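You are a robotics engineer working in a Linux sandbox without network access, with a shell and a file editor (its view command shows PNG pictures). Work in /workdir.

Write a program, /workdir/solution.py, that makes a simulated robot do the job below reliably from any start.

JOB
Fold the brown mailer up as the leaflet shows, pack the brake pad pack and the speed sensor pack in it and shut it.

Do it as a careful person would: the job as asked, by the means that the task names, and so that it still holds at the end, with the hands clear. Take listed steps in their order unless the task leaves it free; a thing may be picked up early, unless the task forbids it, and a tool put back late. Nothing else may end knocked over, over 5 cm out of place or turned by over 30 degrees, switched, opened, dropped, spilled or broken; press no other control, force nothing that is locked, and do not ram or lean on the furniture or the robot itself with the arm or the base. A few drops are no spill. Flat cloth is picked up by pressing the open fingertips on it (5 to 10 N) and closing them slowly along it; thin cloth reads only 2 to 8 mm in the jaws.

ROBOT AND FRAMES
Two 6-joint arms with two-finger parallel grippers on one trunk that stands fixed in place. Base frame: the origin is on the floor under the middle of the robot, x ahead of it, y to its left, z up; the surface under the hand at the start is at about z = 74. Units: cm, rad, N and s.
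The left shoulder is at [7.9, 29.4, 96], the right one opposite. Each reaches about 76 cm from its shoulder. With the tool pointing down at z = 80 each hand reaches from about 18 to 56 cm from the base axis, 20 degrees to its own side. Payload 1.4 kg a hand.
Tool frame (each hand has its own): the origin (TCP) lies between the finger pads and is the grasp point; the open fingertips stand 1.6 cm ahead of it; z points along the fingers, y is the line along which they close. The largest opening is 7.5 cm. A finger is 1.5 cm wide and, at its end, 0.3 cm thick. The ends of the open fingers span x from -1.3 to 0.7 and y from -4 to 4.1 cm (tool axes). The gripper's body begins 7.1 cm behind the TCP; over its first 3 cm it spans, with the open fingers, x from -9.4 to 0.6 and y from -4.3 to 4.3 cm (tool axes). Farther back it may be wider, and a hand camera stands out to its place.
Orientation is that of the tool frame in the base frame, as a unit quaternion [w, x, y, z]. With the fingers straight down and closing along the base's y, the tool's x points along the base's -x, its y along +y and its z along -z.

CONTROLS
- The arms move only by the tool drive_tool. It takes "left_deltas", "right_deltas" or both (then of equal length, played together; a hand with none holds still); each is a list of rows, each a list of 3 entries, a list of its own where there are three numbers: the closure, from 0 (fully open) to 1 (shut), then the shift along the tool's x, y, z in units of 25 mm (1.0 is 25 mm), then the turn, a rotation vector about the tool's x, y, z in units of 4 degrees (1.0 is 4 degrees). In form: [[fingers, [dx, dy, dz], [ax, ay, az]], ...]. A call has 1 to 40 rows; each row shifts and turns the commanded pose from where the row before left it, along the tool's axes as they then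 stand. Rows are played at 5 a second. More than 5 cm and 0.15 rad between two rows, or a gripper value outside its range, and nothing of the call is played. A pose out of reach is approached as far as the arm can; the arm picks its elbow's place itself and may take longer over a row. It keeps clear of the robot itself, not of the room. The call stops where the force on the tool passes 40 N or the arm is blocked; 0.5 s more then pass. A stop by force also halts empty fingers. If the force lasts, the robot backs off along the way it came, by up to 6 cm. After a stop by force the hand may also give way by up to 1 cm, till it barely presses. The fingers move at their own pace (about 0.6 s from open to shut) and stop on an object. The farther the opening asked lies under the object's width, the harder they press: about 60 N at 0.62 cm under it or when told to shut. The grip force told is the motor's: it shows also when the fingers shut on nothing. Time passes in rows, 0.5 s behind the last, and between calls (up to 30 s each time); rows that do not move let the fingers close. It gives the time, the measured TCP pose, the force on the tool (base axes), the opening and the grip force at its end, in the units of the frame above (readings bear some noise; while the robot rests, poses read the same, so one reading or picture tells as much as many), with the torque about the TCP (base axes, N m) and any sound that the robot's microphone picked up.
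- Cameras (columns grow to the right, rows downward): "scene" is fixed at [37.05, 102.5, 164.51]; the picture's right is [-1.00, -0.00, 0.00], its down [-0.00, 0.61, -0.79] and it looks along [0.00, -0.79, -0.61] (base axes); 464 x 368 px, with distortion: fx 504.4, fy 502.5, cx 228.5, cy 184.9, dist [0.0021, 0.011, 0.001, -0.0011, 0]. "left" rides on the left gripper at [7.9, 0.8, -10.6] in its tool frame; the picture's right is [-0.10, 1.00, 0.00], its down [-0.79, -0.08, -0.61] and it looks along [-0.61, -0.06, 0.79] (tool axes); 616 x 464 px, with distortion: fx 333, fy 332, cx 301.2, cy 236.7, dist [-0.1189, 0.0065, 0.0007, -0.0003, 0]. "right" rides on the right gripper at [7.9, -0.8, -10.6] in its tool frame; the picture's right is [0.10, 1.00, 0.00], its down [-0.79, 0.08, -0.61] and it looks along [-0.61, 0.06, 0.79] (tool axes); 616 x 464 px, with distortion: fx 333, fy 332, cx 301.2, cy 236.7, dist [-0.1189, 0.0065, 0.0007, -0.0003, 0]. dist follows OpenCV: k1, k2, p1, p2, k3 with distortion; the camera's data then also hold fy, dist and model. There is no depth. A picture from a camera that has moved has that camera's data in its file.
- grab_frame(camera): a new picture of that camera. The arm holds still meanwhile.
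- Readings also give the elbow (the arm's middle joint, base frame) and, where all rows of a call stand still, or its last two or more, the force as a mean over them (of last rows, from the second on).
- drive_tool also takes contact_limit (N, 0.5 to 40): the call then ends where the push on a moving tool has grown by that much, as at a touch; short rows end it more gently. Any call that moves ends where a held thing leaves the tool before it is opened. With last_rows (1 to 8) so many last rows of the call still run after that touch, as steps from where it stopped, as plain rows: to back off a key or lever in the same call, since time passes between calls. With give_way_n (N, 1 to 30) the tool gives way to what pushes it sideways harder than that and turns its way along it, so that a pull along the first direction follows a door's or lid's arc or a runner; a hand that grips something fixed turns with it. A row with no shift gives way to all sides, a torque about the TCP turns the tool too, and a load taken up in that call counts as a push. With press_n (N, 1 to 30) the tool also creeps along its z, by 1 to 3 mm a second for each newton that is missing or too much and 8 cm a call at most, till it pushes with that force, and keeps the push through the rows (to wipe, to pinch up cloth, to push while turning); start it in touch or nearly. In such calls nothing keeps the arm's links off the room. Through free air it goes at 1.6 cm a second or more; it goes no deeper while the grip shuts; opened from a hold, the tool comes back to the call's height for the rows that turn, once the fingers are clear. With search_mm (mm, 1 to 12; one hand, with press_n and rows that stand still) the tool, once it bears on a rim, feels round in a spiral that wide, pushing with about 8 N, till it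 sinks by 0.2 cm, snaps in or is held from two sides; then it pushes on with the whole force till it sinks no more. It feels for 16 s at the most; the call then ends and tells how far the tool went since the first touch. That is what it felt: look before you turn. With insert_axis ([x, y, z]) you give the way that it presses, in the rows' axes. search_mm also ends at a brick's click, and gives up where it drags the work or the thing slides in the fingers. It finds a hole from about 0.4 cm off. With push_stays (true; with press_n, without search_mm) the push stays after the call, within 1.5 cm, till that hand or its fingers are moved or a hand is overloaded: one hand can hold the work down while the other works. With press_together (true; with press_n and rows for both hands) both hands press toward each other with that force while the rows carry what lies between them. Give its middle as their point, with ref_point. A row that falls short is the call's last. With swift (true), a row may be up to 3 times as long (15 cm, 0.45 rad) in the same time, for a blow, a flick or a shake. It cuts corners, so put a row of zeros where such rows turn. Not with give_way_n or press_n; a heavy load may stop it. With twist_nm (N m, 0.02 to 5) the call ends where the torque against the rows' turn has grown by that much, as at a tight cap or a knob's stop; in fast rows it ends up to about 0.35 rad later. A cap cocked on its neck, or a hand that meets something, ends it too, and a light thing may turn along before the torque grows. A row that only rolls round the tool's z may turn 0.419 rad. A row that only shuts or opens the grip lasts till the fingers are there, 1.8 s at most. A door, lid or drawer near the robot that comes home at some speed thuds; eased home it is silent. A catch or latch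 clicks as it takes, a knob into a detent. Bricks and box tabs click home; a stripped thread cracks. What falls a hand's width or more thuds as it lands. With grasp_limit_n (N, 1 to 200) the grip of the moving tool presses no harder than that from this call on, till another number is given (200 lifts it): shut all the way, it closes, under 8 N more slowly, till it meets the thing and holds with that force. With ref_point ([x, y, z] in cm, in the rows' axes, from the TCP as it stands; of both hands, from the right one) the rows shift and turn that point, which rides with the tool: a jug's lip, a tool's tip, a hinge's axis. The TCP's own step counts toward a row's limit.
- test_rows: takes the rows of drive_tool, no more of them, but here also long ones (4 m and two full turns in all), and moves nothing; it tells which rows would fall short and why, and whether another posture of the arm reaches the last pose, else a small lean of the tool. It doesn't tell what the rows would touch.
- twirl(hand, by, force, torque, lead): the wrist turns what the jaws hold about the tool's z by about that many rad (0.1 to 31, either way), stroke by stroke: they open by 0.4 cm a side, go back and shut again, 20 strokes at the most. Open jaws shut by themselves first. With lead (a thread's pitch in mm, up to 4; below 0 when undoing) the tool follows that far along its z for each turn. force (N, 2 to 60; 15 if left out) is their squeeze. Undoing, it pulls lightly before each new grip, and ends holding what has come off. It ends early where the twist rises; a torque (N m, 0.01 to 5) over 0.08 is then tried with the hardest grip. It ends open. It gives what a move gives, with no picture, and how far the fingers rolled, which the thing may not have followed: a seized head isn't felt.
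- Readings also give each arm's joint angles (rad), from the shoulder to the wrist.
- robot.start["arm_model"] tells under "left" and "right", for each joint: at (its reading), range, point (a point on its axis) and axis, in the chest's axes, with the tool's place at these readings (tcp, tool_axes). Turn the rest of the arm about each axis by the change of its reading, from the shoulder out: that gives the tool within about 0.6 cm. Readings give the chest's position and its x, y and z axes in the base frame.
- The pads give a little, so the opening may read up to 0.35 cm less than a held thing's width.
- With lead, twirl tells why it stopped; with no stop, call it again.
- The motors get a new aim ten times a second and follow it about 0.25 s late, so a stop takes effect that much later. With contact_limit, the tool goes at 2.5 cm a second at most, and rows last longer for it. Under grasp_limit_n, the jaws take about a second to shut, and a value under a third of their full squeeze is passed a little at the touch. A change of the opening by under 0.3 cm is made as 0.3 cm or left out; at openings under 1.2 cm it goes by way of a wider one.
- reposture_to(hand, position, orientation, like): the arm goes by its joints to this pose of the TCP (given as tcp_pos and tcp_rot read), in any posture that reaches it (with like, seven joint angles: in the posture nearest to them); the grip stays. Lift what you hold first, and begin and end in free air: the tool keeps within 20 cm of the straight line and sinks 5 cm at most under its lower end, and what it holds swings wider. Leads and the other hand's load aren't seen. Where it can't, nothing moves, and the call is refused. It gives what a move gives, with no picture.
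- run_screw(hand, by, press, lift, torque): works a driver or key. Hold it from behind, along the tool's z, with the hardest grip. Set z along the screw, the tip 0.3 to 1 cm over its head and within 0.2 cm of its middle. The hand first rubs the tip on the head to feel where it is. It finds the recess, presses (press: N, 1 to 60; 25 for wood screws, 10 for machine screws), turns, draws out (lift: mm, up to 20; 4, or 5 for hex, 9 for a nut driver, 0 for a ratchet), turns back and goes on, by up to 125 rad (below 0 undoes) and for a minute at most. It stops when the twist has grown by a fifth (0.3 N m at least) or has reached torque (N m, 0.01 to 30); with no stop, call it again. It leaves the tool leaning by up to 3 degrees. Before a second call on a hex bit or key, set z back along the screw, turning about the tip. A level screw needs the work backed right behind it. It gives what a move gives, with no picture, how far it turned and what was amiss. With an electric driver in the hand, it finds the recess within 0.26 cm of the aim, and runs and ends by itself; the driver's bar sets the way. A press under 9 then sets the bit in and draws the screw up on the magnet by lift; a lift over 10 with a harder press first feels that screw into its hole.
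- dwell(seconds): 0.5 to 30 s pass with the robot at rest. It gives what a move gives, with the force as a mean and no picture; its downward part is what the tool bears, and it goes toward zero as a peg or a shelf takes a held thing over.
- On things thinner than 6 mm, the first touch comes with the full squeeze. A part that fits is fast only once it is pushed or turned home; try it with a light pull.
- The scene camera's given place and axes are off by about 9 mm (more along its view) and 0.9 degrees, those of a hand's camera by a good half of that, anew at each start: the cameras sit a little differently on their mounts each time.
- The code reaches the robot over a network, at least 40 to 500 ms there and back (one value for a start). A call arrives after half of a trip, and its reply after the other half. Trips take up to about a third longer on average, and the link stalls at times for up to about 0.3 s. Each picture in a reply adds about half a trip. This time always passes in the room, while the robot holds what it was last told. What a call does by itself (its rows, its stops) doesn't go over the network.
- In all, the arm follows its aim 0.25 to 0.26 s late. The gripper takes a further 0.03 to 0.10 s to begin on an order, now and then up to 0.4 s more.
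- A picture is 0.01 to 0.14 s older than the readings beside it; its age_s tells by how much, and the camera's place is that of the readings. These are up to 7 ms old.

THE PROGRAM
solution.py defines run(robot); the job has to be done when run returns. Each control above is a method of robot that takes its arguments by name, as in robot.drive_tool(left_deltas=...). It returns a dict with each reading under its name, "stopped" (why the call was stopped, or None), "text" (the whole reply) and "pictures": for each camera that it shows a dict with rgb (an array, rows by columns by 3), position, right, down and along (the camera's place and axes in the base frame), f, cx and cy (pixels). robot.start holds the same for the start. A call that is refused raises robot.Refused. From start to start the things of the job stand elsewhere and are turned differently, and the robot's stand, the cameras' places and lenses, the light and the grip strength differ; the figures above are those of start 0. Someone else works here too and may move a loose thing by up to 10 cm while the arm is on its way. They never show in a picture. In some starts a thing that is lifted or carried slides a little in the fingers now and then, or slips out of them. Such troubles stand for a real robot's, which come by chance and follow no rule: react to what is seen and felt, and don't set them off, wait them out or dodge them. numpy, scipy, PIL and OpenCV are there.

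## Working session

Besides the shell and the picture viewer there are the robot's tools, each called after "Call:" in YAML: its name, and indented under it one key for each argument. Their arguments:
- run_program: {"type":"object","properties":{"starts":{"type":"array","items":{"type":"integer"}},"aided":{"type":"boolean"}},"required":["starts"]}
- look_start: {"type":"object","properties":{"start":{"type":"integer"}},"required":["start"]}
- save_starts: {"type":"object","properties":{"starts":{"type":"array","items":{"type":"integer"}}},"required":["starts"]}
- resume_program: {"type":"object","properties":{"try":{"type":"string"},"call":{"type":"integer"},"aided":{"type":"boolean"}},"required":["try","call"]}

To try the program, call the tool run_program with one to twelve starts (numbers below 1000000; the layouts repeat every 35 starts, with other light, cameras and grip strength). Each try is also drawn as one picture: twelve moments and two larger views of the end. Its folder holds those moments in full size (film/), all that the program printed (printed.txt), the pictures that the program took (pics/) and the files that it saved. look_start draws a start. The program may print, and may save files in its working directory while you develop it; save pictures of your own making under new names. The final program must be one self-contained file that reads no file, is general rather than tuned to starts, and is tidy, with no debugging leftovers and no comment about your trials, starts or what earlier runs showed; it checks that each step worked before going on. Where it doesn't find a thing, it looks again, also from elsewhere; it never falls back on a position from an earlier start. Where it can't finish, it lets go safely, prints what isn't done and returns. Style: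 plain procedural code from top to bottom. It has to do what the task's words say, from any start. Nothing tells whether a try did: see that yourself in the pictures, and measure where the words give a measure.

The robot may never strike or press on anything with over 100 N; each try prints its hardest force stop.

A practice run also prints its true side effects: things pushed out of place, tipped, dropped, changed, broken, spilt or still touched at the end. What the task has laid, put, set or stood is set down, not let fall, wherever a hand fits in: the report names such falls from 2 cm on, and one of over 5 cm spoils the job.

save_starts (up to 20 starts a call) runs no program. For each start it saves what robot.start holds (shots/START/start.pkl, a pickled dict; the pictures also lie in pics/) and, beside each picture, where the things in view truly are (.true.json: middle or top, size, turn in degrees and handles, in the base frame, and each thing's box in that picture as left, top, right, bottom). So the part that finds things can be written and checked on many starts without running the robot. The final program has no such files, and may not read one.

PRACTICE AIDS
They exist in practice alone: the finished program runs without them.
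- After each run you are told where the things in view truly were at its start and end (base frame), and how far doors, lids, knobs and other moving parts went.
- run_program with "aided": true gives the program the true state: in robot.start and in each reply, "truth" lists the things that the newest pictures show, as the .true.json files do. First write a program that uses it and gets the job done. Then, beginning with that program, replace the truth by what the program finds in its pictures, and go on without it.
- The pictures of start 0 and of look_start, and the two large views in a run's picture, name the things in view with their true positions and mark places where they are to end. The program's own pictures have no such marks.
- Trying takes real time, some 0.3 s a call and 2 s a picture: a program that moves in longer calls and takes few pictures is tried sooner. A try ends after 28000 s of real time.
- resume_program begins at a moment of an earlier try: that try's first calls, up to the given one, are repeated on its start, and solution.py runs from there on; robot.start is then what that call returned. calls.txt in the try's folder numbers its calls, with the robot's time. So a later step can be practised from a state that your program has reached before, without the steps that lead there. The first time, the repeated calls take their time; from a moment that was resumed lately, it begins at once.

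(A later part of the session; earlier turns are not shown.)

```bash
cd /workdir; cat src/a_arm.py src/b_cam.py
```

```text
import cv2
import numpy as np
from scipy.optimize import least_squares
from scipy.spatial.transform import Rotation

TABLE = 74.0
HANDS = ("left", "right")
SIDE = {"left": 1, "right": -1}
OTHER = {"left": "right", "right": "left"}
DOWN = np.diag([-1.0, 1.0, -1.0])
TIP = 1.6
JAW = 7.5
BACKLASH = np.array([3.2, 1.5, 0.5, 3.3, 3.3, 4.5]) * 1e-3
DRAG_UP = np.array([6.0, 23.0, 13.0, 22.0, 19.0, 19.0]) * 1e-3
DRAG_DOWN = np.array([6.0, 29.0, 20.0, 24.0, 20.0, 19.0]) * 1e-3
STIFFNESS = np.array([80.0, 80.0, 80.0, 10.0, 10.0, 10.0])
# An arm's errors: joint offsets, camera shift and turn, sag of four joints, shoulder shift and turn.
ERROR_MEAN = np.r_[np.zeros(12), 0.008, 0.009, 0.011, -0.005, np.zeros(6)]
ERROR_SPREAD = np.r_[0.012, 0.02, 0.02, 0.035, 0.035, 0.04, [0.5] * 3, [0.008] * 3, [0.006] * 4, [0.25] * 3, [0.006] * 3]

S = {}


class Hitch(Exception):
    """A step could not be done this time."""


# ---------------------------------------------------------------- geometry

def turn(axis, degrees):
    return Rotation.from_euler(axis, degrees, degrees=True).as_matrix()


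def spin(vector):
    return cv2.Rodrigues(np.asarray(vector, float))[0]


def unspin(R):
    return Rotation.from_matrix(R).as_rotvec()


def unit(v):
    v = np.asarray(v, float)
    return v / np.linalg.norm(v)


def frame(z, x):
    z = unit(z)
    x = unit(np.asarray(x, float) - z * np.dot(x, z))
    return np.c_[x, np.cross(z, x), z]


def wrap(degrees):
    return (degrees + 180.0) % 360.0 - 180.0


# ---------------------------------------------------------------- the arms

def about(axis, angle):
    """The turn about one of the three axes, for any number of angles."""
    R = np.zeros(np.shape(angle) + (3, 3))
    a, b = (axis + 1) % 3, (axis + 2) % 3
    R[..., axis, axis] = 1
    R[..., a, a] = R[..., b, b] = np.cos(angle)
    R[..., b, a] = np.sin(angle)
    R[..., a, b] = -R[..., b, a]
    return R


def links(hand, q):
    """The shoulder, the elbow, the forearm's end and the wrist, for any number of postures."""
    slopes = np.stack([0 * q[..., 0] + np.pi / 2, q[..., 1], q[..., 1] + q[..., 2] - 0.2402, q[..., 1:4].sum(-1)])
    lengths = np.array([2, 26.4, 25.22, 7.4]).reshape((4,) + (1,) * (q.ndim - 1))
    out, up = np.cumsum(lengths * np.sin(slopes), 0), np.cumsum(lengths * np.cos(slopes), 0)
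    return np.stack([6 + out * np.cos(q[..., 0]), 30 * SIDE[hand] + out * np.sin(q[..., 0]), 96 + up], -1)


def forward(hand, q):
    """The TCP's pose at the given joint angles, as the robot reckons it."""
    R = about(2, q[..., 0]) @ about(1, q[..., 1:4].sum(-1) - np.pi) @ about(0, q[..., 4]) @ about(2, q[..., 5]) @ DOWN
    return links(hand, q)[3] + 16.63 * R[..., 2] + 4.4 * R[..., 0], R


def inverse(hand, p, R):
    """The joint angles for poses, and the room that is left to the nearest limit (below 0: out of reach)."""
    w = p - 16.63 * R[..., 2] - 4.4 * R[..., 0] - [6, 30 * SIDE[hand], 96]
    yaw = np.arctan2(w[..., 1], w[..., 0])
    M = about(2, -yaw) @ R @ DOWN
    pitch, roll = np.arctan2(M[..., 0, 2], M[..., 2, 2]), np.arctan2(M[..., 1, 0], M[..., 1, 1])
    lean = -np.arcsin(np.clip(M[..., 1, 2], -1, 1))
    out, up = np.hypot(w[..., 0], w[..., 1]) - 2 + 7.4 * np.sin(pitch), w[..., 2] + 7.4 * np.cos(pitch)
    span = np.hypot(out, up)
    bend = np.arccos(np.clip((span ** 2 - 26.4 ** 2 - 25.22 ** 2) / (2 * 26.4 * 25.22), -1, 1))
    shoulder = np.arctan2(out, up) - np.arctan2(25.22 * np.sin(bend), 26.4 + 25.22 * np.cos(bend))
    elbow = bend + 0.2402
    q = np.stack([yaw, shoulder, elbow, pitch - shoulder - elbow + np.pi, lean, roll], -1)
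    return q, np.min([(51.62 - span) / 10, 1.536 - abs(q[..., 3]), 1.536 - abs(lean), 2.06 - abs(roll), 3.05 - elbow], 0)


def deflection(q, errors):
    """How far the links stand from what the motors read: offsets, and sag under their own weight."""
    pitch = q[1] + q[2] + q[3] - np.pi
    wrist = -np.sin(pitch) * (7.4 + 5.6 * np.cos(q[4]))
    elbow = wrist + 50.4 * np.sin(q[1] + q[2] - 0.2402)
    shoulder = elbow + 92.4 * np.sin(q[1])
    load = np.array([shoulder / 100, elbow / 50, wrist / 10, np.sin(q[4]) * np.cos(pitch)])
    return errors[:6] + np.r_[0, errors[12:16] * load, 0]


def true_pose(hand, q, lag=0.0, errors=None):
    errors = S[hand]["errors"] if errors is None else errors
    p, R = forward(hand, q + deflection(q, errors) - BACKLASH * lag)
    foot, lean = np.array([6, 30 * SIDE[hand], 92.0]), spin(errors[19:22])
    return foot + lean @ (p - foot) + errors[16:19], lean @ R


def joints_for(hand, p, R):
    """The motor angles that truly bring the TCP to a pose, and the room left to the limits."""
    errors = S[hand]["errors"]
    foot, lean = np.array([6, 30 * SIDE[hand], 92.0]), spin(errors[19:22])
    q, room = inverse(hand, foot + lean.T @ (p - errors[16:19] - foot), lean.T @ R)
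    q = q - deflection(q - deflection(q, errors), errors)
    return q, min(room, 1.536 - abs(q[3]), 1.536 - abs(q[4]), 2.06 - abs(q[5]))


def jacobian(hand, q):
    p, R = forward(hand, q)
    moved = [forward(hand, q + 1e-5 * e) for e in np.eye(6)]
    return np.array([np.r_[a - p, unspin(B @ R.T)] for a, B in moved]).T / 1e-5


def effort(hand, q, force):
    """How far the motors have to aim beyond q for the fingertips to push with a force."""
    if not np.any(force):
        return np.zeros(6)
    moment = np.cross(TIP * forward(hand, q)[1][:, 2], force)
    return jacobian(hand, q).T @ np.r_[force, moment] / 100 / STIFFNESS


def take_readings(reply):
    S["reply"] = reply
    for hand in HANDS:
        arm, j, side = S[hand], reply[hand + "_joint angles"], SIDE[hand]
        arm["q"] = np.array([-side * j[0], j[1], j[3], j[4], side * (j[5] - np.pi / 2), side * j[6]])
        arm["opening"] = reply[hand + "_opening"]
        arm.setdefault("aim", arm["q"].copy())
        arm.setdefault("asked", arm["opening"])
        pull = arm["aim"] - arm["q"] - effort(hand, arm["q"], arm["force"])
        arm["lag"] = np.clip(pull / np.where(pull > 0, DRAG_UP, DRAG_DOWN), -1, 1)


def set_up(robot):
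    S.clear()
    S.update(robot=robot, folds=dict(FLAT), packs={}, sounds=[])
    for hand in HANDS:
        S[hand] = {"errors": ERROR_MEAN.copy(), "force": np.zeros(3)}
    take_readings(robot.start)


def pose_of(hand):
    """Where the fingertips truly are, and the tool's axes."""
    p, R = true_pose(hand, S[hand]["q"], S[hand]["lag"])
    return p + TIP * R[:, 2], R


def play(aims, **options):
    """Plays, for each hand named, a list of (motor aim, opening). Says whether all of it was played."""
    count = max(len(steps) for steps in aims.values())
    steps = {hand: [(S[hand]["aim"], None)] + list(s) + [s[-1]] * (count - len(s)) for hand, s in aims.items()}
    rows, ends = {hand: [] for hand in aims}, {hand: [] for hand in aims}
    for k in range(count):
        parts = 1
        for hand, s in steps.items():
            (p0, R0), (p1, R1) = forward(hand, s[k][0]), forward(hand, s[k + 1][0])
            parts = max(parts, int(max(np.linalg.norm(p1 - p0) / 4.6, np.linalg.norm(unspin(R0.T @ R1)) / 0.14)) + 1)
        for hand, s in steps.items():
            between, closure = np.linspace(s[k][0], s[k + 1][0], parts + 1), float(np.clip(1 - s[k + 1][1] / JAW, 0, 1))
            for q0, q1 in zip(between[:-1], between[1:]):
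                (p0, R0), (p1, R1) = forward(hand, q0), forward(hand, q1)
                rows[hand].append([closure, (R0.T @ (p1 - p0) / 2.5).tolist(), (np.degrees(unspin(R0.T @ R1)) / 4).tolist()])
                ends[hand].append((q1, s[k + 1][1]))
    total = len(next(iter(rows.values())))
    for first in range(0, total, 40):
        last = min(first + 40, total) - 1
        reply = S["robot"].drive_tool(**{hand + "_deltas": rows[hand][first:last + 1] for hand in rows}, **options)
        for hand in rows:
            S[hand]["aim"], S[hand]["asked"] = ends[hand][last]
        take_readings(reply)
        dev_reply(reply)
        if reply["stopped"] or "out of reach" in reply["text"]:
            for hand in HANDS if reply["stopped"] else rows:
                S[hand].update(aim=S[hand]["q"].copy(), force=np.zeros(3))
            return False
    return True


def within_limits(q):
    return np.clip(q, [-2.5, -1.5, 0.27, -1.53, -1.53, -2.05], [2.5, 2.05, 3.04, 1.53, 1.53, 2.05])


def against_friction(hand, route):
    """For a route of (posture, opening, force), motor aims that lead each joint by its friction and its load."""
    arm = S[hand]
    lag, before, aims = arm["lag"], arm["q"], []
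    for q, opening, force in route:
        lag = np.clip(lag + (q - before) / 0.003, -1, 1)
        before, arm["force"] = q, force
        lead = lag * (np.where(lag > 0, DRAG_UP, DRAG_DOWN) + BACKLASH) + effort(hand, q, force)
        aims.append((within_limits(q + lead), opening))
    return aims


def stop(tip, R=np.eye(3), opening=0.0, force=(0, 0, 0), step=1.5, exact=0.0, **more):
    """A point on a hand's way: step is its pace there in cm a row, exact how near it has to come."""
    return dict(tip=np.asarray(tip, float), R=R, opening=opening, force=np.asarray(force, float), step=step, exact=exact, **more)


def route_through(hand, way):
    route, last = [], stop(*pose_of(hand), opening=S[hand]["asked"], force=S[hand]["force"])
    for goal in way:
        swing = unspin(last["R"].T @ goal["R"])
        rows = max(np.linalg.norm(goal["tip"] - last["tip"]) / goal["step"], np.linalg.norm(swing) / min(0.13, 0.1 * goal["step"]),
                   np.linalg.norm(goal["force"] - last["force"]) / 3, abs(goal["opening"] - last["opening"]) / goal["step"] / 1.5)
        rows = goal.get("rows", int(rows) + 1)
        for t in np.arange(1, rows + 1) / rows:
            tip, opening, force = [last[key] + (goal[key] - last[key]) * t for key in ("tip", "opening", "force")]
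            R = last["R"] @ spin(swing * t)
            q, room = joints_for(hand, tip - TIP * R[:, 2], R)
            if room < -0.1:
                raise Hitch("a pose is out of the %s arm's reach" % hand)
            route.append((q, opening, force))
        last = goal
    return route


def move(hand, way, **options):
    """Takes the fingertips along a way of stops. Says whether nothing stopped them."""
    first = 0
    for k, goal in enumerate(way):
        if goal["exact"] or goal.get("pause") or S.get('verbose',0)>1 or k == len(way) - 1:
            aims = against_friction(hand, route_through(hand, way[first:k + 1]))
            if not play({hand: aims + aims[-1:] * int(goal.get("pause", 0) / 0.2)}, **options):
                return False
            if goal["exact"]:
                settle(hand, goal)
            dev_stop(hand, goal)
            if np.linalg.norm(pose_of(hand)[0] - goal["tip"]) > goal.get("near", 99):
                return False
            first = k + 1
    return True


def settle(hand, goal, tries=4):
    """Corrects each joint by what it still misses."""
    arm = S[hand]
    wanted = joints_for(hand, goal["tip"] - TIP * goal["R"][:, 2], goal["R"])[0]
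    for _ in range(tries):
        if not goal["exact"] < np.linalg.norm(pose_of(hand)[0] - goal["tip"]) < 1.2:
            break
        miss = wanted - (arm["q"] - BACKLASH * arm["lag"])
        drag = np.where(miss > 0, DRAG_UP, -DRAG_DOWN)
        rest = arm["q"] + effort(hand, arm["q"], arm["force"])
        aim = np.where((arm["aim"] - rest) / drag > 0.4, arm["aim"] + miss, rest + miss + 0.8 * drag)
        aim = np.where(np.abs(miss) > [0.0012, 0.0015, 0.0015, 0.003, 0.004, 0.01], aim, arm["aim"])
        if not play({hand: [(within_limits(aim), arm["asked"])]}):
            break


def jaws(hand, opening, rows=2, **options):
    play({hand: [(S[hand]["aim"], opening)] * rows}, **options)


# ---------------------------------------------------------------- cameras

def project(view, points):
    d = (np.asarray(points, float) - view["p"]) @ view["R"]
    depth = np.maximum(d[..., 2], 1e-3)
    x, y = d[..., 0] / depth, d[..., 1] / depth
    k1, k2, p1, p2 = view["dist"][:4]
    r2 = np.minimum(x * x + y * y, 2.6)
    k = 1 + k1 * r2 + k2 * r2 * r2
    u = view["f"] * (x * k + 2 * p1 * x * y + p2 * (r2 + 2 * x * x)) + view["cx"]
    v = view["fy"] * (y * k + p1 * (r2 + 2 * y * y) + 2 * p2 * x * y) + view["cy"]
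    return np.clip(np.stack([u, v], -1), -1e4, 1e4)


def sample(image, uv, outside=np.nan):
    uv = np.asarray(uv, np.float32)
    return cv2.remap(image, uv[..., 0], uv[..., 1], cv2.INTER_LINEAR, borderValue=(outside,) * 4)


def mount(hand, errors):
    """The hand camera's place and axes in the tool frame."""
    along = unit([-0.609, -0.059 * SIDE[hand], 0.791])
    R = frame(along, [-0.097 * SIDE[hand], 0.995, 0.0])
    return np.array([7.9, 0.8 * SIDE[hand], -10.6]) + errors[6:9], spin(errors[9:12]) @ R


def camera_pose(view, errors=None):
    hand = view["camera"]
    errors = S[hand]["errors"] if errors is None else errors
    p, R = true_pose(hand, view["q"], view["lag"], errors)
    at, axes = mount(hand, errors)
    return p + R @ at, R @ axes


def look(camera):
    picture = S["robot"].grab_frame(camera=camera)["pictures"][camera]
    view = {"camera": camera, "rgb": np.asarray(picture["rgb"]), "f": picture["f"], "fy": picture.get("fy", picture["f"]),
            "cx": picture["cx"], "cy": picture["cy"], "dist": picture.get("dist", [0.0] * 5)}
    if camera in HANDS:
        view.update(q=S[camera]["q"].copy(), lag=S[camera]["lag"].copy(), opening=S[camera]["opening"])
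        view["p"], view["R"] = camera_pose(view)
    else:
        view["p"], view["R"] = np.array(picture["position"], float), frame(picture["along"], picture["right"])
    return view
```

```bash
cd /workdir; cat src/d_model.py src/e_plan.py
```

```text
# ---------------------------------------------------------------- the mailer

def panel_table():
    """Each panel's parent, a point on its crease, the way it points from there, and its corners, all lying flat."""
    def both(half):
        return half + [(-x, y) for x, y in half[::-1]]

    table = {"base": (None, (0, 5.65), (0, -1), both([(9.32, -5.65), (9.32, 5.65)])),
             "front": ("base", (0, -5.65), (0, -1), both([(9, -11.37), (9, -5.65)])),
             "back": ("base", (0, 5.65), (0, 1), both([(9, 5.65), (9, 11.45)])),
             "lid": ("back", (0, 11.45), (0, 1), both([(8.2, 11.45), (8.2, 22.43)])),
             "tuck": ("lid", (0, 22.43), (0, 1), both([(7.75, 22.43), (7.75, 25.2), (7.4, 26.4), (6.6, 27.25), (5.6, 27.5)]))}
    ear = [(9, 5.98), (14.1, 5.98), (14.1, 9.65), (11.6, 11.05), (9, 11.2)]
    for side, mark in ((1, "+"), (-1, "-")):
        for name, parent, corners in (
                ("front ear", "front", [(x, -y) for x, y in ear]),
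                ("back ear", "back", ear),
                ("wing", "lid", [(8.2, 11.7), (9.2, 11.9), (10.2, 12.55), (11.3, 13.7), (13, 16.2), (13, 20.05), (8.2, 21.7)]),
                ("outer", "base", [(9.32, -5.8), (15.12, -5.8), (15.12, 5.8), (9.32, 5.8)]),
                ("top", "outer" + mark, [(15.12, -5.42), (15.8, -5.42), (15.8, 5.42), (15.12, 5.42)]),
                ("inner", "top" + mark, [(15.8, -5.42), (21.3, -5.1), (21.3, 5.1), (15.8, 5.42)])):
            table[name + mark] = (parent, (side * corners[0][0], 0), (side, 0), [(side * x, y) for x, y in corners])
    panels = {}
    for name, (parent, crease, outward, corners) in table.items():
        corners = np.array(corners, float)
        sides = np.roll(corners, -1, 0) - corners
        normals = sides[:, ::-1] * [1, -1] / np.linalg.norm(sides, axis=1)[:, None]
        normals *= np.sign(((corners - corners.mean(0)) * normals).sum(1))[:, None]
        panels[name] = {"parent": parent, "crease": np.r_[crease, MID], "axis": np.cross(np.r_[outward, 0.0], [0, 0, 1.0]),
                        "corners": corners, "normals": normals, "limits": (corners * normals).sum(1)}
    return panels


MID = 0.15
PANELS = panel_table()
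FLAT = {name: 0.0 for name in PANELS}


def folded(folds):
    """For each panel, the turn and shift that take it from lying flat to where it is, in the mailer's frame."""
    places = {None: (np.eye(3), np.zeros(3))}
    for name, panel in PANELS.items():
        R, t = places[panel["parent"]]
        own = spin(panel["axis"] * np.radians(folds[name]))
        places[name] = (R @ own, t + R @ (panel["crease"] - own @ panel["crease"]))
    return places


def on_panel(name, point, folds):
    R, t = folded(folds)[name]
    return R @ np.asarray(point, float) + t


def gaps_to_card(points, folds):
    """For each panel, its name and how far points, in the mailer's frame, are from it."""
    for name, (R, t) in list(folded(folds).items())[1:]:
        local = (points - t) @ R
        beside = np.maximum((local[..., :2] @ PANELS[name]["normals"].T - PANELS[name]["limits"]).max(-1), 0)
        yield name, np.hypot(beside, local[..., 2] - MID) - MID


# ---------------------------------------------------------------- the arms' bulk, as balls (x, y, z, radius)

def finger_balls():
    balls = []
    for depth, thick, back in ((0.2, 0.35, 0.7), (0.9, 0.5, 1.4), (1.7, 0.65, 2.2), (2.6, 0.9, 3.0), (3.6, 1.25, 4.0),
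                               (4.8, 1.7, 5.2), (6.0, 2.3, 7.2), (7.2, 2.9, 9.4)):
        for x in np.linspace(0.65 - thick / 2, thick / 2 - back, min(int((back + 0.65) / 0.9) + 1, 4)):
            balls.append([x, thick / 2, TIP - depth, thick / 2])
    return np.array(balls)


FINGER = finger_balls()
BODY = np.array([[x, y, -8.1, 1.7] for x in (-8, -5.6, -3.2, -0.8) for y in (-3.2, 0, 3.2)]
                + [[-4.4, 0, -11, 3.1], [-4.4, 0, -14, 3.1], [8.8, 0, -11.8, 2.3], [5.5, 0, -13, 1.2], [2, 0, -13, 1.2]])


def arm_balls(hand, q, opening):
    """The balls of an arm, in the base frame, for any number of postures; the fingers' come first."""
    p, R = forward(hand, q)
    fingers = FINGER + [0, opening / 2, 0, 0]
    own = np.r_[fingers, fingers * [1, -1, 1, 1], BODY]
    centres = p[..., None, :] + own[:, :3] @ np.swapaxes(R, -1, -2)
    shoulder, elbow, knuckle, wrist = links(hand, q)
    hinge = about(2, q[..., 0])[..., 1]
    crook = elbow + 0.24 * np.cross(knuckle - elbow, hinge)
    chain = [wrist, wrist + 0.7 * np.cross(wrist - knuckle, hinge), elbow, (elbow + shoulder) / 2, 0.75 * elbow + 0.25 * shoulder]
    chain += [knuckle + (crook - knuckle) * t for t in (0, 0.2, 0.4, 0.6, 0.8, 1)]
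    return np.concatenate([centres, np.stack(chain, -2)], -2), np.r_[own[:, 3], [3.7] * len(chain)]


# ---------------------------------------------------------------- choosing how the hands stand

UP = np.array([0.0, 0.0, 1.0])
FINGERS = 2 * len(FINGER)
TIPS = np.r_[np.tile(FINGER[:, 2] > -0.5, 2), np.zeros(len(BODY) + 11, bool)]
HULL = np.array([[0, 3.3, -0.4, 3.5], [0, -3.3, -0.4, 3.5], [-4.3, 0, -7.3, 8.5], [8.7, 0, -12.1, 3.5]])
COARSE = np.r_[np.tile((FINGER[:, 2] > 1.2) | (FINGER[:, 2] < -2.5), 2), np.ones(len(BODY) + 11, bool)]


def to_room(point):
    origin, B = box_frame(S["box"])
    return origin + B @ np.asarray(point, float)


def to_mailer(points, box=None):
    origin, B = box_frame(S["box"] if box is None else box)
    return (points - origin) @ B


def pokes(toward, spread, tilts, best):
    """Tool axes that point down and, tilted, toward a heading or beside it, at any roll; with what each costs."""
    options = []
    for tilt in tilts:
        for aside in spread if tilt else [0]:
            R = turn("z", np.degrees(np.arctan2(toward[1], toward[0])) + aside) @ turn("y", -tilt) @ DOWN
            options += [(R @ turn("z", roll), abs(tilt - best) / 150 + abs(aside) / 300) for roll in range(0, 360, 30)]
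    return options


def straddles(across, pitches, best=0.0):
    """Tool axes whose fingers close along a line, pitched about it; with what each costs."""
    across = unit(across)
    z = unit(across * across[2] - UP)
    return [(spin(across * np.radians(pitch)) @ frame(z, flip * np.cross(across, z)), abs(pitch - best) / 150)
            for pitch in pitches for flip in (1, -1)]


def clearance(centres, radii, at):
    """How clear an arm's balls are, at a stop, of the card, the table and the packs: 1 is ample, 0 touches.

    The fingertips may touch the panels that the stop names under touch, the whole fingers those under grip.
    """
    local, folds = to_mailer(centres, at.get("box")), dict(S["folds"], **at.get("folds", {}))
    finger = np.arange(len(radii)) < FINGERS
    ample, gap = np.where(finger, 0.5, 1.3), np.full(local.shape[:-1], 99.0)
    for name, near in gaps_to_card(local, folds):
        if name in at.get("grip", ()):
            near = near + 99 * finger
        elif name in at.get("touch", ()):
            near = near + 99 * TIPS + 0.4 * finger
        gap = np.minimum(gap, near)
    gap = np.minimum(gap, np.where(TIPS, 99, centres[..., 2] - TABLE))
    for pack in S["packs"].values():
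        if "pack" not in at.get("grip", ()):
            near = (centres - [pack["x"], pack["y"], TABLE + 0.85]) @ turn("z", pack["yaw"])
            gap = np.minimum(gap, np.linalg.norm(np.maximum(np.abs(near) - np.array(pack["size"]) / 2, 0), axis=-1) - 0.5)
    return ((gap - radii) / ample).min(-1)


def gap_to_body(hand, q):
    """How far the hull that the robot keeps round a hand is from its chest and shoulders."""
    p, R = forward(hand, q)
    centres = np.abs(p[..., None, :] + HULL[:, :3] @ np.swapaxes(R, -1, -2))
    chest = np.linalg.norm(np.maximum(centres - [14.6, 40, 85.3], 0), axis=-1)
    shoulder = np.linalg.norm(np.maximum(np.abs(centres - [6.8, 30, 92]) - [0, 0, 5], 0), axis=-1) - 3.7
    return (np.minimum(chest, shoulder) - HULL[:, 3]).min(-1)


def gap_between(a, a_radii, b, b_radii):
    a, b = a[..., COARSE, :], b[..., COARSE, :]
    squares = (a ** 2).sum(-1)[..., :, None] + (b ** 2).sum(-1)[..., None, :] - 2 * a @ np.swapaxes(b, -1, -2)
    return (np.sqrt(np.maximum(squares, 0)) - a_radii[COARSE, None] - b_radii[COARSE]).min((-1, -2))


def rate(hand, way, options, keep):
    """The best of the options (axes, cost, shift) for a hand to go a way: (score, axes, shift, balls at each stop)."""
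    axes, costs = np.array([o[0] for o in options]), np.array([o[1] for o in options])
    shifts = np.array([o[2] if len(o) > 2 else np.zeros(3) for o in options])
    postures, score = [], np.ones(len(options))
    for s in way:
        origin, B = box_frame(s.get("box", S["box"]))
        R = B @ s["R"] @ axes
        q, room = inverse(hand, origin + (s["tip"] + shifts @ s["R"].T) @ B.T - TIP * R[..., 2], R)
        postures.append(q)
        score = np.min([score, (room - 0.03) / 0.15, (gap_to_body(hand, q) - 0.8 - np.linalg.norm(s["force"]) / 8) / 2.5], 0)
    alive, balls = np.nonzero(score > 0)[0], []
    if not len(alive):
        return []
    for s, q in zip(way, postures):
        balls.append(arm_balls(hand, q[alive], s["opening"]))
        score[alive] = np.minimum(score[alive], clearance(*balls[-1], s))
    centres = np.stack([b[0] for b in balls], 1).astype(np.float32)
    order = [k for k in np.argsort(costs[alive] - score[alive])[:keep] if score[alive[k]] > 0]
    return [dict(score=score[alive[k]], cost=costs[alive[k]], axes=axes[alive[k]], shift=shifts[alive[k]], balls=centres[k],
                 radii=balls[0][1]) for k in order]


def holding_way(way):
    return [stop([0, 0, 0.3], force=-20 * UP, folds=s.get("folds", {}), touch=s.get("under", ("base", "outer+", "outer-"))) for s in way]


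def holds(spots):
    """Ways to press a closed hand on any of some spots (x, y, z, cost)."""
    return shifted([(R, np.arccos(-R[2, 2]) / 4) for R, _ in pokes([1, 0], range(0, 360, 30), (0, 15, 28, 40), 0)[::2]], spots)


def choose(way, options, other_way=None, other_options=None, hands=HANDS):
    """Which hand goes a way and how, and how the other goes its own, if it has one."""
    best, plan = -9.0, None
    for hand in hands:
        firsts = rate(hand, way, options, 40)
        seconds = rate(OTHER[hand], other_way, other_options, 250) if firsts and other_way else []
        for first in firsts:
            if first["score"] - first["cost"] <= best:
                break
            if not other_way:
                best, plan = first["score"] - first["cost"], dict(first, hand=hand)
            elif seconds:
                apart = gap_between(first["balls"][:len(other_way)], first["radii"], np.array([s["balls"][:len(way)] for s in seconds]), seconds[0]["radii"]).min(1)
                score = np.minimum(np.minimum([s["score"] for s in seconds], (apart - 2.5) / 3.5), first["score"])
                total = np.where(score > 0, score - first["cost"] - [s["cost"] for s in seconds], -9)
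                if total.max() > best:
                    k = total.argmax()
                    best, plan = total[k], dict(first, hand=hand, score=score[k], other=dict(seconds[k], hand=OTHER[hand]))
    if plan is None:
        raise Hitch("the hands find no room for this")
    dev_plan(plan)
    return plan


def in_room(plan, way):
    """A way in the mailer's frame, as the chosen hand goes it."""
    stops = []
    for s in way:
        origin, B = box_frame(s.get("box", S["box"]))
        stops.append(dict(s, tip=origin + B @ (s["tip"] + s["R"] @ plan["shift"]), R=B @ s["R"] @ plan["axes"], force=B @ s["force"]))
    return stops


def travel(hand, goal):
    """Goes to a stop through free air, by the joints, over or round whatever is in the way."""
    arm, other = S[hand], S[OTHER[hand]]
    start, end = arm["q"], within_limits(joints_for(hand, goal["tip"] - TIP * goal["R"][:, 2], goal["R"])[0])
    obstacle = arm_balls(OTHER[hand], other["q"], other["opening"])
    opening = max(arm["asked"], goal["opening"])
    chance, best, t = np.random.default_rng(0), (-99.0, None), np.linspace(0, 1, 12)[:, None]
    for attempt in range(80):
        lift = np.array([0, -0.12 * min(attempt, 3 + attempt % 3), 0, 0, 0, 0])
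        vias = [within_limits(q + lift + chance.normal(0, [0.3, 0.15, 0.15, 0.2, 0.2, 0.3]) * (attempt > 5)) for q in (start, end)]
        corners = [start] + vias + [end]
        path = np.concatenate([a + (b - a) * t for a, b in zip(corners[:-1], corners[1:])])
        centres, radii = arm_balls(hand, path + deflection(start, arm["errors"]), opening)
        clear = np.min([clearance(centres, radii + arm.get("load", 0.0) * TIPS, {}) / 2.5,
                        gap_between(centres, radii, *obstacle) / 5, gap_to_body(hand, path) / 2.5], 0)
        tips = forward(hand, path)[0]
        needed = np.minimum(min(clear[0], 1) + np.linalg.norm(tips - tips[0], axis=1) / 8 - 0.15,
                            min(clear[-1], 1) + np.linalg.norm(tips - tips[-1], axis=1) / 8 - 0.15)
        margin = (clear - np.minimum(needed, 1)).min()
        if margin > best[0]:
            best = margin, corners
        if margin >= 0:
            break
    dev_travel(hand, attempt, best[0])
    route = []
    for a, b in zip(best[1][:-1], best[1][1:]):
        rows = int(np.ceil(max(np.linalg.norm(forward(hand, a)[0] - forward(hand, b)[0]) / 3.5, np.abs(a - b).max() / 0.125)))
        route += [(a + (b - a) * k / rows, arm["asked"], np.zeros(3)) for k in range(1, rows + 1)]
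    route.append((end, goal["opening"], np.zeros(3)))
    if not play({hand: against_friction(hand, route)}):
        raise Hitch("the %s arm was stopped on its way" % hand)
    if goal["exact"]:
        settle(hand, goal)
```

```bash
cd /workdir; cat src/g_steps.py src/h_more.py
```

```text
# ---------------------------------------------------------------- strokes

ALL = tuple(PANELS)
LIMIT = 118.0


def grips(inward, pitches, best=0.0):
    """Tool axes, in a flat panel's frame, that take it by its faces; with what each costs."""
    z = np.r_[inward, 0.0]
    return [(turn("z", p) @ frame(z, flip * np.cross(UP, z)), abs(p - best) / 150) for p in pitches for flip in (1, -1)]


def shifted(options, shifts):
    """Each of the options at each of some shifts (x, y, z, cost)."""
    return [(R, cost + shift[3], np.array(shift[:3], float)) for R, cost in options for shift in shifts]


def riding(name, point, folds, **more):
    """A stop that rides on a panel."""
    R, t = folded(dict(S["folds"], **folds))[name]
    return stop(R @ np.asarray(point, float) + t, R, folds=folds, **more)


def press(plan, force=15.0):
    """Sets a closed hand on its spot and keeps it pressing there."""
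    way = in_room(plan, [stop([0, 0, 4]), stop([0, 0, 1.1], exact=0.25), stop([0, 0, 0.3], step=0.3),
                         stop([0, 0, 0.3], force=[0, 0, -force])])
    travel(plan["hand"], way[0])
    if not move(plan["hand"], way[1:]):
        raise Hitch("the hold on the mailer was stopped")


def let_go(hand, back=5.0):
    """Takes the load off a hand and draws it back along its fingers and upward."""
    tip, R = pose_of(hand)
    move(hand, [stop(tip, R, S[hand]["asked"]), stop(tip + back * unit(UP - R[:, 2]), R, S[hand]["asked"], step=2)])


def rest_stop(hand):
    R = turn("z", -15 * SIDE[hand]) @ DOWN
    return stop([27, 30 * SIDE[hand], 96], R, JAW)


def withdraw(hands=HANDS):
    for hand in hands:
        if np.linalg.norm(pose_of(hand)[0] - rest_stop(hand)["tip"]) > 3:
            travel(hand, rest_stop(hand))


def wait(seconds):
    take_readings(S["robot"].dwell(seconds=seconds))


def front_lift_way():
    """One pad presses against the front wall's edge and takes it up, about the back crease."""
    inward, gape = np.array([0, 1.0, 0]), 3.2
    edge, across = np.array([0, -11.37, 0]), inward * np.cos(0.2) + UP * np.sin(0.2)
    pad, more = edge + gape / 2 * across, dict(opening=gape, grip=ALL, under=("back", "base"))
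    way = [stop(pad - 0.9 * inward + 3 * UP, **more), stop(pad - 0.6 * inward + 0.7 * UP, exact=0.12, **more),
           stop(pad - 0.6 * inward, step=0.3, **more), stop(pad - 0.6 * inward, force=-6 * UP, pause=0.2, **more),
           stop(pad, force=6 * inward - 4 * UP, step=0.2, pause=0.5, **more), stop(pad, force=12 * inward - 3 * UP, pause=0.5, **more)]
    for angle, push, lift in ((4, 12, 0.5), (8, 12, 1), (13, 12, 1.6), (20, 12, 2), (30, 12, 2), (41, 12, 2), (52, 12, 2),
                              (40, 6, 1), (28, 0, 0)):
        folds = {"base": angle, "back": angle, "front": 4.3 * lift}
        force = turn("x", -angle) @ [0, push, lift]
        way.append(stop(on_panel("front", edge, dict(FLAT, **folds)) + pad - edge, force=force, step=0.4 + angle / 80, folds=folds, **more))
        if push == 12:
            way[-1].update(pause=0.2, near=2.0)
    way.append(stop(way[-1]["tip"] - 2 * inward + UP, folds=folds, **more))
    return way, straddles(across, range(-30, 31, 10))


FRONT_GRIP = [0, -7.8, MID]


def on_front(base, back, front, down=0.0, ahead=0.0, **more):
    """The stop of a hand that grips the front wall."""
    folds = {"base": base, "back": back, "front": front}
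    more = dict(dict(grip=ALL, under=("back", "base"), step=1.2), **more)
    return riding("front", FRONT_GRIP, folds, force=turn("x", -base) @ [0, 0, ahead] - down * UP, **more)


def walls_way(raised):
    """The raised front wall is gripped, swung over the back crease and back, and then folded over its own."""
    R, folds = turn("x", -35), {"base": raised, "back": raised}
    middle = on_panel("front", [0, -9.6, MID], dict(FLAT, **folds))
    more = dict(opening=5.0, under=("back", "base"), folds=folds)
    reach = [stop(middle - 4 * R[:, 1], R, **more), stop(middle + 1.8 * R[:, 1], R, exact=0.15, grip=ALL, **more)]
    held = [on_front(a, a, f, ahead=3) for a, f in ((20, 15), (40, 5), (60, 0))] + [on_front(78, 78, 0, down=10, ahead=3)]
    over = [on_front(a, a, 0, down=12, ahead=3) for a in (92, 106, LIMIT)]
    back = [on_front(100, 100, 0, 8), on_front(82, 82, 0, 4), on_front(66, 66, 0, 2), on_front(45, 66, 5), on_front(22, 66, 20),
            on_front(0, 66, 45, 4)] + [on_front(0, 66, a, 6) for a in (70, 95, LIMIT)]
    return reach, held, over, back


def raise_walls():
    lift, straddling = front_lift_way()
    reach, held, over, back = walls_way(18)
    spots = [(x, 8.2, 0, abs(abs(x) - 3) / 30) for x in (-5, -3, 3, 5)]
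    plan = choose(reach + held + over + back, shifted(grips([0, 1], range(-40, 41, 10)), [(x, 0, 0, abs(x) / 30) for x in (-3, 0, 3)]),
                  holding_way(reach + held), holds(spots))
    hand, holder = plan["hand"], plan["other"]
    first = choose(lift, shifted(straddling, [(holder["shift"][0], 0, 0, 0)]), holding_way(lift),
                   [(holder["axes"], 0, holder["shift"])], hands=[hand])
    press(holder, 20)
    lift = in_room(first, lift)
    travel(hand, lift[0])
    if not move(hand, lift[1:]):
        raise Hitch('the pad slipped')
    observe('lifted')
    reach = in_room(plan, walls_way(S["folds"]["back"])[0])
    travel(hand, reach[0])
    move(hand, reach[1:])
    jaws(hand, 0, 4)
    move(hand, in_room(plan, held))
    peek('held')
    S["folds"].update(held[-1]["folds"])
    let_go(OTHER[hand])
    withdraw([OTHER[hand]])
    move(hand, in_room(plan, over))
    peek('over')
    wait(15)
    move(hand, in_room(plan, back))
    peek('front')
    wait(15)
    move(hand, in_room(plan, [on_front(0, 66, 92, 4), on_front(0, 66, 68)]))
    return plan


def follow(plan, way):
    """The chosen hand comes to the start of a way and goes it."""
    travel(plan["hand"], in_room(plan, way)[0])
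    observe(cams=(plan["hand"],), quiet=True)
    return move(plan["hand"], in_room(plan, way)[1:])


def pushing(name, spot, angle, force=0.0, **more):
    """The stop of a closed fingertip on a panel's outer face."""
    s = riding(name, np.r_[spot, -0.35], {name: angle})
    return stop(s["tip"], force=force * s["R"][:, 2], folds={name: angle}, touch=(name,), **dict(dict(step=1.2), **more))


def overbend(name, side):
    """A fingertip presses the front or the back wall far over, so that it springs back upright."""
    end, now = (1 if name == "back" else -1), S["folds"][name]
    spot = [5.0 * side, 10.5 * end + 0.3]
    first, out = pushing(name, spot, now)["tip"], np.array([0, end, 0.0])
    lead = {name: max(now, 70)}
    way = [stop(first + 12 * out + 6 * UP, folds=lead), stop(first + 5 * out + UP, folds=lead), stop(first + 1.2 * out, folds=lead, touch=(name,))]
    way += [pushing(name, spot, a, f, step=0.8) for a, f in ((78, 3), (95, 5), (110, 6), (125, 6), (138, 7))]
    way.append(pushing(name, spot, 150, 13, pause=12))
    way += [pushing(name, spot, a) for a in (135, 115, 98, 84)]
    way.append(stop(way[-1]["tip"] + 5 * out + 2 * UP, folds={name: 85}))
    spots = [(side * x, -end * y, 0, abs(x - 12) / 30) for x in (8, 12, 14, 17) for y in (0, 3.5)]
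    under = [dict(s, under=["base"] + [panel + mark for panel in ("outer", "top", "inner") for mark in "+-"]) for s in way]
    plan = choose(way, pokes(-out, range(-60, 61, 20), (25, 35, 45, 55), 40), holding_way(under), holds(spots))
    press(plan["other"], 22)
    follow(plan, way)
    S["folds"][name] = 87
    let_go(plan["other"]["hand"])
    withdraw()


def over_front(front, height, **more):
    return riding("front", [0, FRONT_GRIP[1] - height, MID], {"front": front}, grip=("front",), **more)


def carry_way(goal):
    front, start = S["folds"]["front"], S["box"]
    way = [over_front(front, 6, opening=4), over_front(front, 0, opening=4, exact=0.15), over_front(front, 0, rows=4, pause=0.2)]
    way += [over_front(front, 0.3, box=start + (goal - start) * t) for t in np.linspace(0, 1, 7)]
    return way + [over_front(front, 0, box=goal, exact=0.15), over_front(front, 0, box=goal, opening=4, pause=0.2),
                  over_front(front, 6, box=goal, opening=4)]


def carry_box(goal):
    """Takes the front wall and slides the mailer to another place and heading, in as many grips as it needs."""
    options = shifted(grips([0, 1], range(-40, 41, 10)), [(x, 0, 0, abs(x) / 30) for x in (-4, 0, 4)])
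    for _ in range(6):
        change = np.r_[goal[:2] - S["box"][:2], wrap(goal[2] - S["box"][2])]
        if np.linalg.norm(change * [1, 1, 0.2]) < 1.5:
            return withdraw()
        for share in (1, 0.7, 0.5, 0.3):
            way = carry_way(S["box"] + share * change)
            if any(rate(hand, way, options, 1) for hand in HANDS):
                break
        plan = choose(way, options)
        withdraw([OTHER[plan["hand"]]])
        follow(plan, way)
        S["box"] = way[-1]["box"]
        observe()


UPRIGHT = 88.0


def hold_stop(front=UPRIGHT, down=12.0, **more):
    return over_front(front, 0, force=-down * UP, **more)


def release():
    """The hand that holds the front wall lets it spring back gently and goes away."""
    hold = S.pop("hold", None)
    if hold:
        rest = hold["rest"]
        move(hold["hand"], in_room(hold, [hold_stop(rest + 2, 0), over_front(rest + 2, 0, opening=4, pause=0.2), over_front(rest, 6, opening=4)]))
        S["folds"]["front"] = rest
    withdraw()


def while_held(way, options, side):
    """Plans a way for one hand while the other holds the front wall upright, and has it take that hold."""
    hold = S.get("hold")
    holding = [dict(hold_stop(), folds=s.get("folds", {})) for s in way]
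    if hold:
        try:
            return choose(way, options, holding, [(hold["axes"], 0, hold["shift"])], hands=[OTHER[hold["hand"]]])
        except Hitch:
            release()
    rest = S["folds"]["front"]
    reach = [over_front(rest, 6, opening=4), over_front(rest, 0, opening=4, exact=0.15), over_front(rest, 0, rows=4, pause=0.2)]
    choices = shifted(grips([0, 1], range(-40, 41, 10), -25 * side), [(-side * x, 0, 0, (6 - x) / 20) for x in (6, 3)])
    plan = choose(way, options, holding + reach, choices)
    S["hold"] = dict(plan["other"], rest=rest)
    follow(plan["other"], reach + [hold_stop(rest), hold_stop()])
    S["folds"]["front"] = UPRIGHT
    return plan


def fold_ear(name):
    """A fingertip pushes an ear round into the box, so far that it springs back square."""
    side, end = (1 if "+" in name else -1), (1 if "back" in name else -1)
    now = S["folds"][name]

    def at(angle, force=0.0, **more):
        s = pushing(name, [12.6 * side, 8.6 * end], angle, force)
        return dict(s, R=turn("z", -side * end * 0.25 * (angle - 90)), **more)

    behind, away = at(now - 22, folds={}, touch=()), np.array([side, 0.4 * end, 0.7])
    way = [dict(behind, tip=behind["tip"] + d * away) for d in (6, 3, 0)] + [at(a, 2.5) for a in np.linspace(now + 10, 150, 7)]
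    way[-1]["pause"] = 3.0
    way += [at(125), at(100), at(78, folds={name: 90})]
    way.append(dict(way[-1], tip=way[-1]["tip"] + [5 * side, 0, 4]))
    follow(while_held(way, pokes([-side, 0], range(-60, 61, 20), (15, 25, 35, 45, 55), 40), side), way)
    S["folds"][name] = 90


def flap_stop(side, x, z, tilt, opening, angles, push=(0, 0), **more):
    """A stop, by its outer fingertip, of a hand that leans out over a side flap and closes across it."""
    mark = "+" if side > 0 else "-"
    R, names = turn("y", tilt * side), [name + mark for name in ("outer", "top", "inner")]
    folds = dict(zip(names, angles))
    for ear in ("front ear" + mark, "back ear" + mark):
        folds[ear] = max(S["folds"][ear], angles[0])
    return stop([x * side, 0, z] - R[:, 0] * side * opening / 2, R, opening, [push[0] * side, 0, push[1]], folds=folds, grip=names, **more)


def on_arc(angle, radius, below):
    """The place beside a straight side flap, at a distance from its crease."""
    a = np.radians(angle)
    return 9.32 + radius * np.cos(a) + below * np.sin(a), MID + radius * np.sin(a) - below * np.cos(a)


def raise_side(side):
    """The box is lifted for a finger to get under a side flap, which it then swings up."""
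    under = [flap_stop(side, 26, 4, 52, 0, (0, 0, 0)), flap_stop(side, 23, 1.2, 52, 0, (0, 0, 0)),
             flap_stop(side, 18.8, 1.2, 52, 0, (0, 0, 0), exact=0.3)]
    swing = [flap_stop(side, x, z, 52, 0, (a, 0, 0), push=(-f * np.sin(np.radians(a)), f * np.cos(np.radians(a))), step=1)
             for x, z, a, f in ((17, 3.2, 35, 2), (14.5, 4, 52, 3), (12, 4.4, 66, 4), (10.2, 4.6, 83, 5))]
    roll = [flap_stop(side, x, z, tilt, w, angles, step=0.8) for x, z, tilt, w, angles in (
        (9.8, 4.6, 52, 2.5, (90, 15, 5)), (9.7, 4.6, 48, 5, (90, 35, 15)), (9.55, 3.7, 36, 5.5, (90, 50, 25)),
        (9.55, 2.8, 20, 4.5, (90, 70, 45)), (9.55, 2.0, 8, 3, (90, 80, 70)), (9.5, 1.6, 0, 1.4, (90, 90, 90)))]
    plan = while_held(under + swing + roll, straddles([1, 0, 0], range(-40, 41, 10)), side)
    hold = S["hold"]
    move(hold["hand"], in_room(hold, [hold_stop(hold["rest"])]))
    S["folds"]["front"] = hold["rest"]
    follow(plan, under[:2])
    lifted = np.r_[S["box"], 4.5]
    move(hold["hand"], in_room(hold, [hold_stop(hold["rest"], 0), hold_stop(hold["rest"] + 4, 0, box=lifted)]))
    move(plan["hand"], in_room(plan, under[2:]))
    move(hold["hand"], in_room(hold, [hold_stop(hold["rest"], 0, exact=0.15), hold_stop(hold["rest"])]))
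    S['box']=peek('down')[0]
    for s in in_room(plan, swing):
        move(plan["hand"], [s]); peek(cams=(hold['hand'],))
    move(hold["hand"], in_room(hold, [hold_stop()]))
    observe('up')
    S['plan']=plan
    mark('up')
    for s in in_room(plan, roll):
        move(plan["hand"], [s]); peek(cams=(hold['hand'],)); rep(plan['hand'])
    jaws(plan["hand"], 0, 4)
    observe('rolled'); mark('rolled')
```

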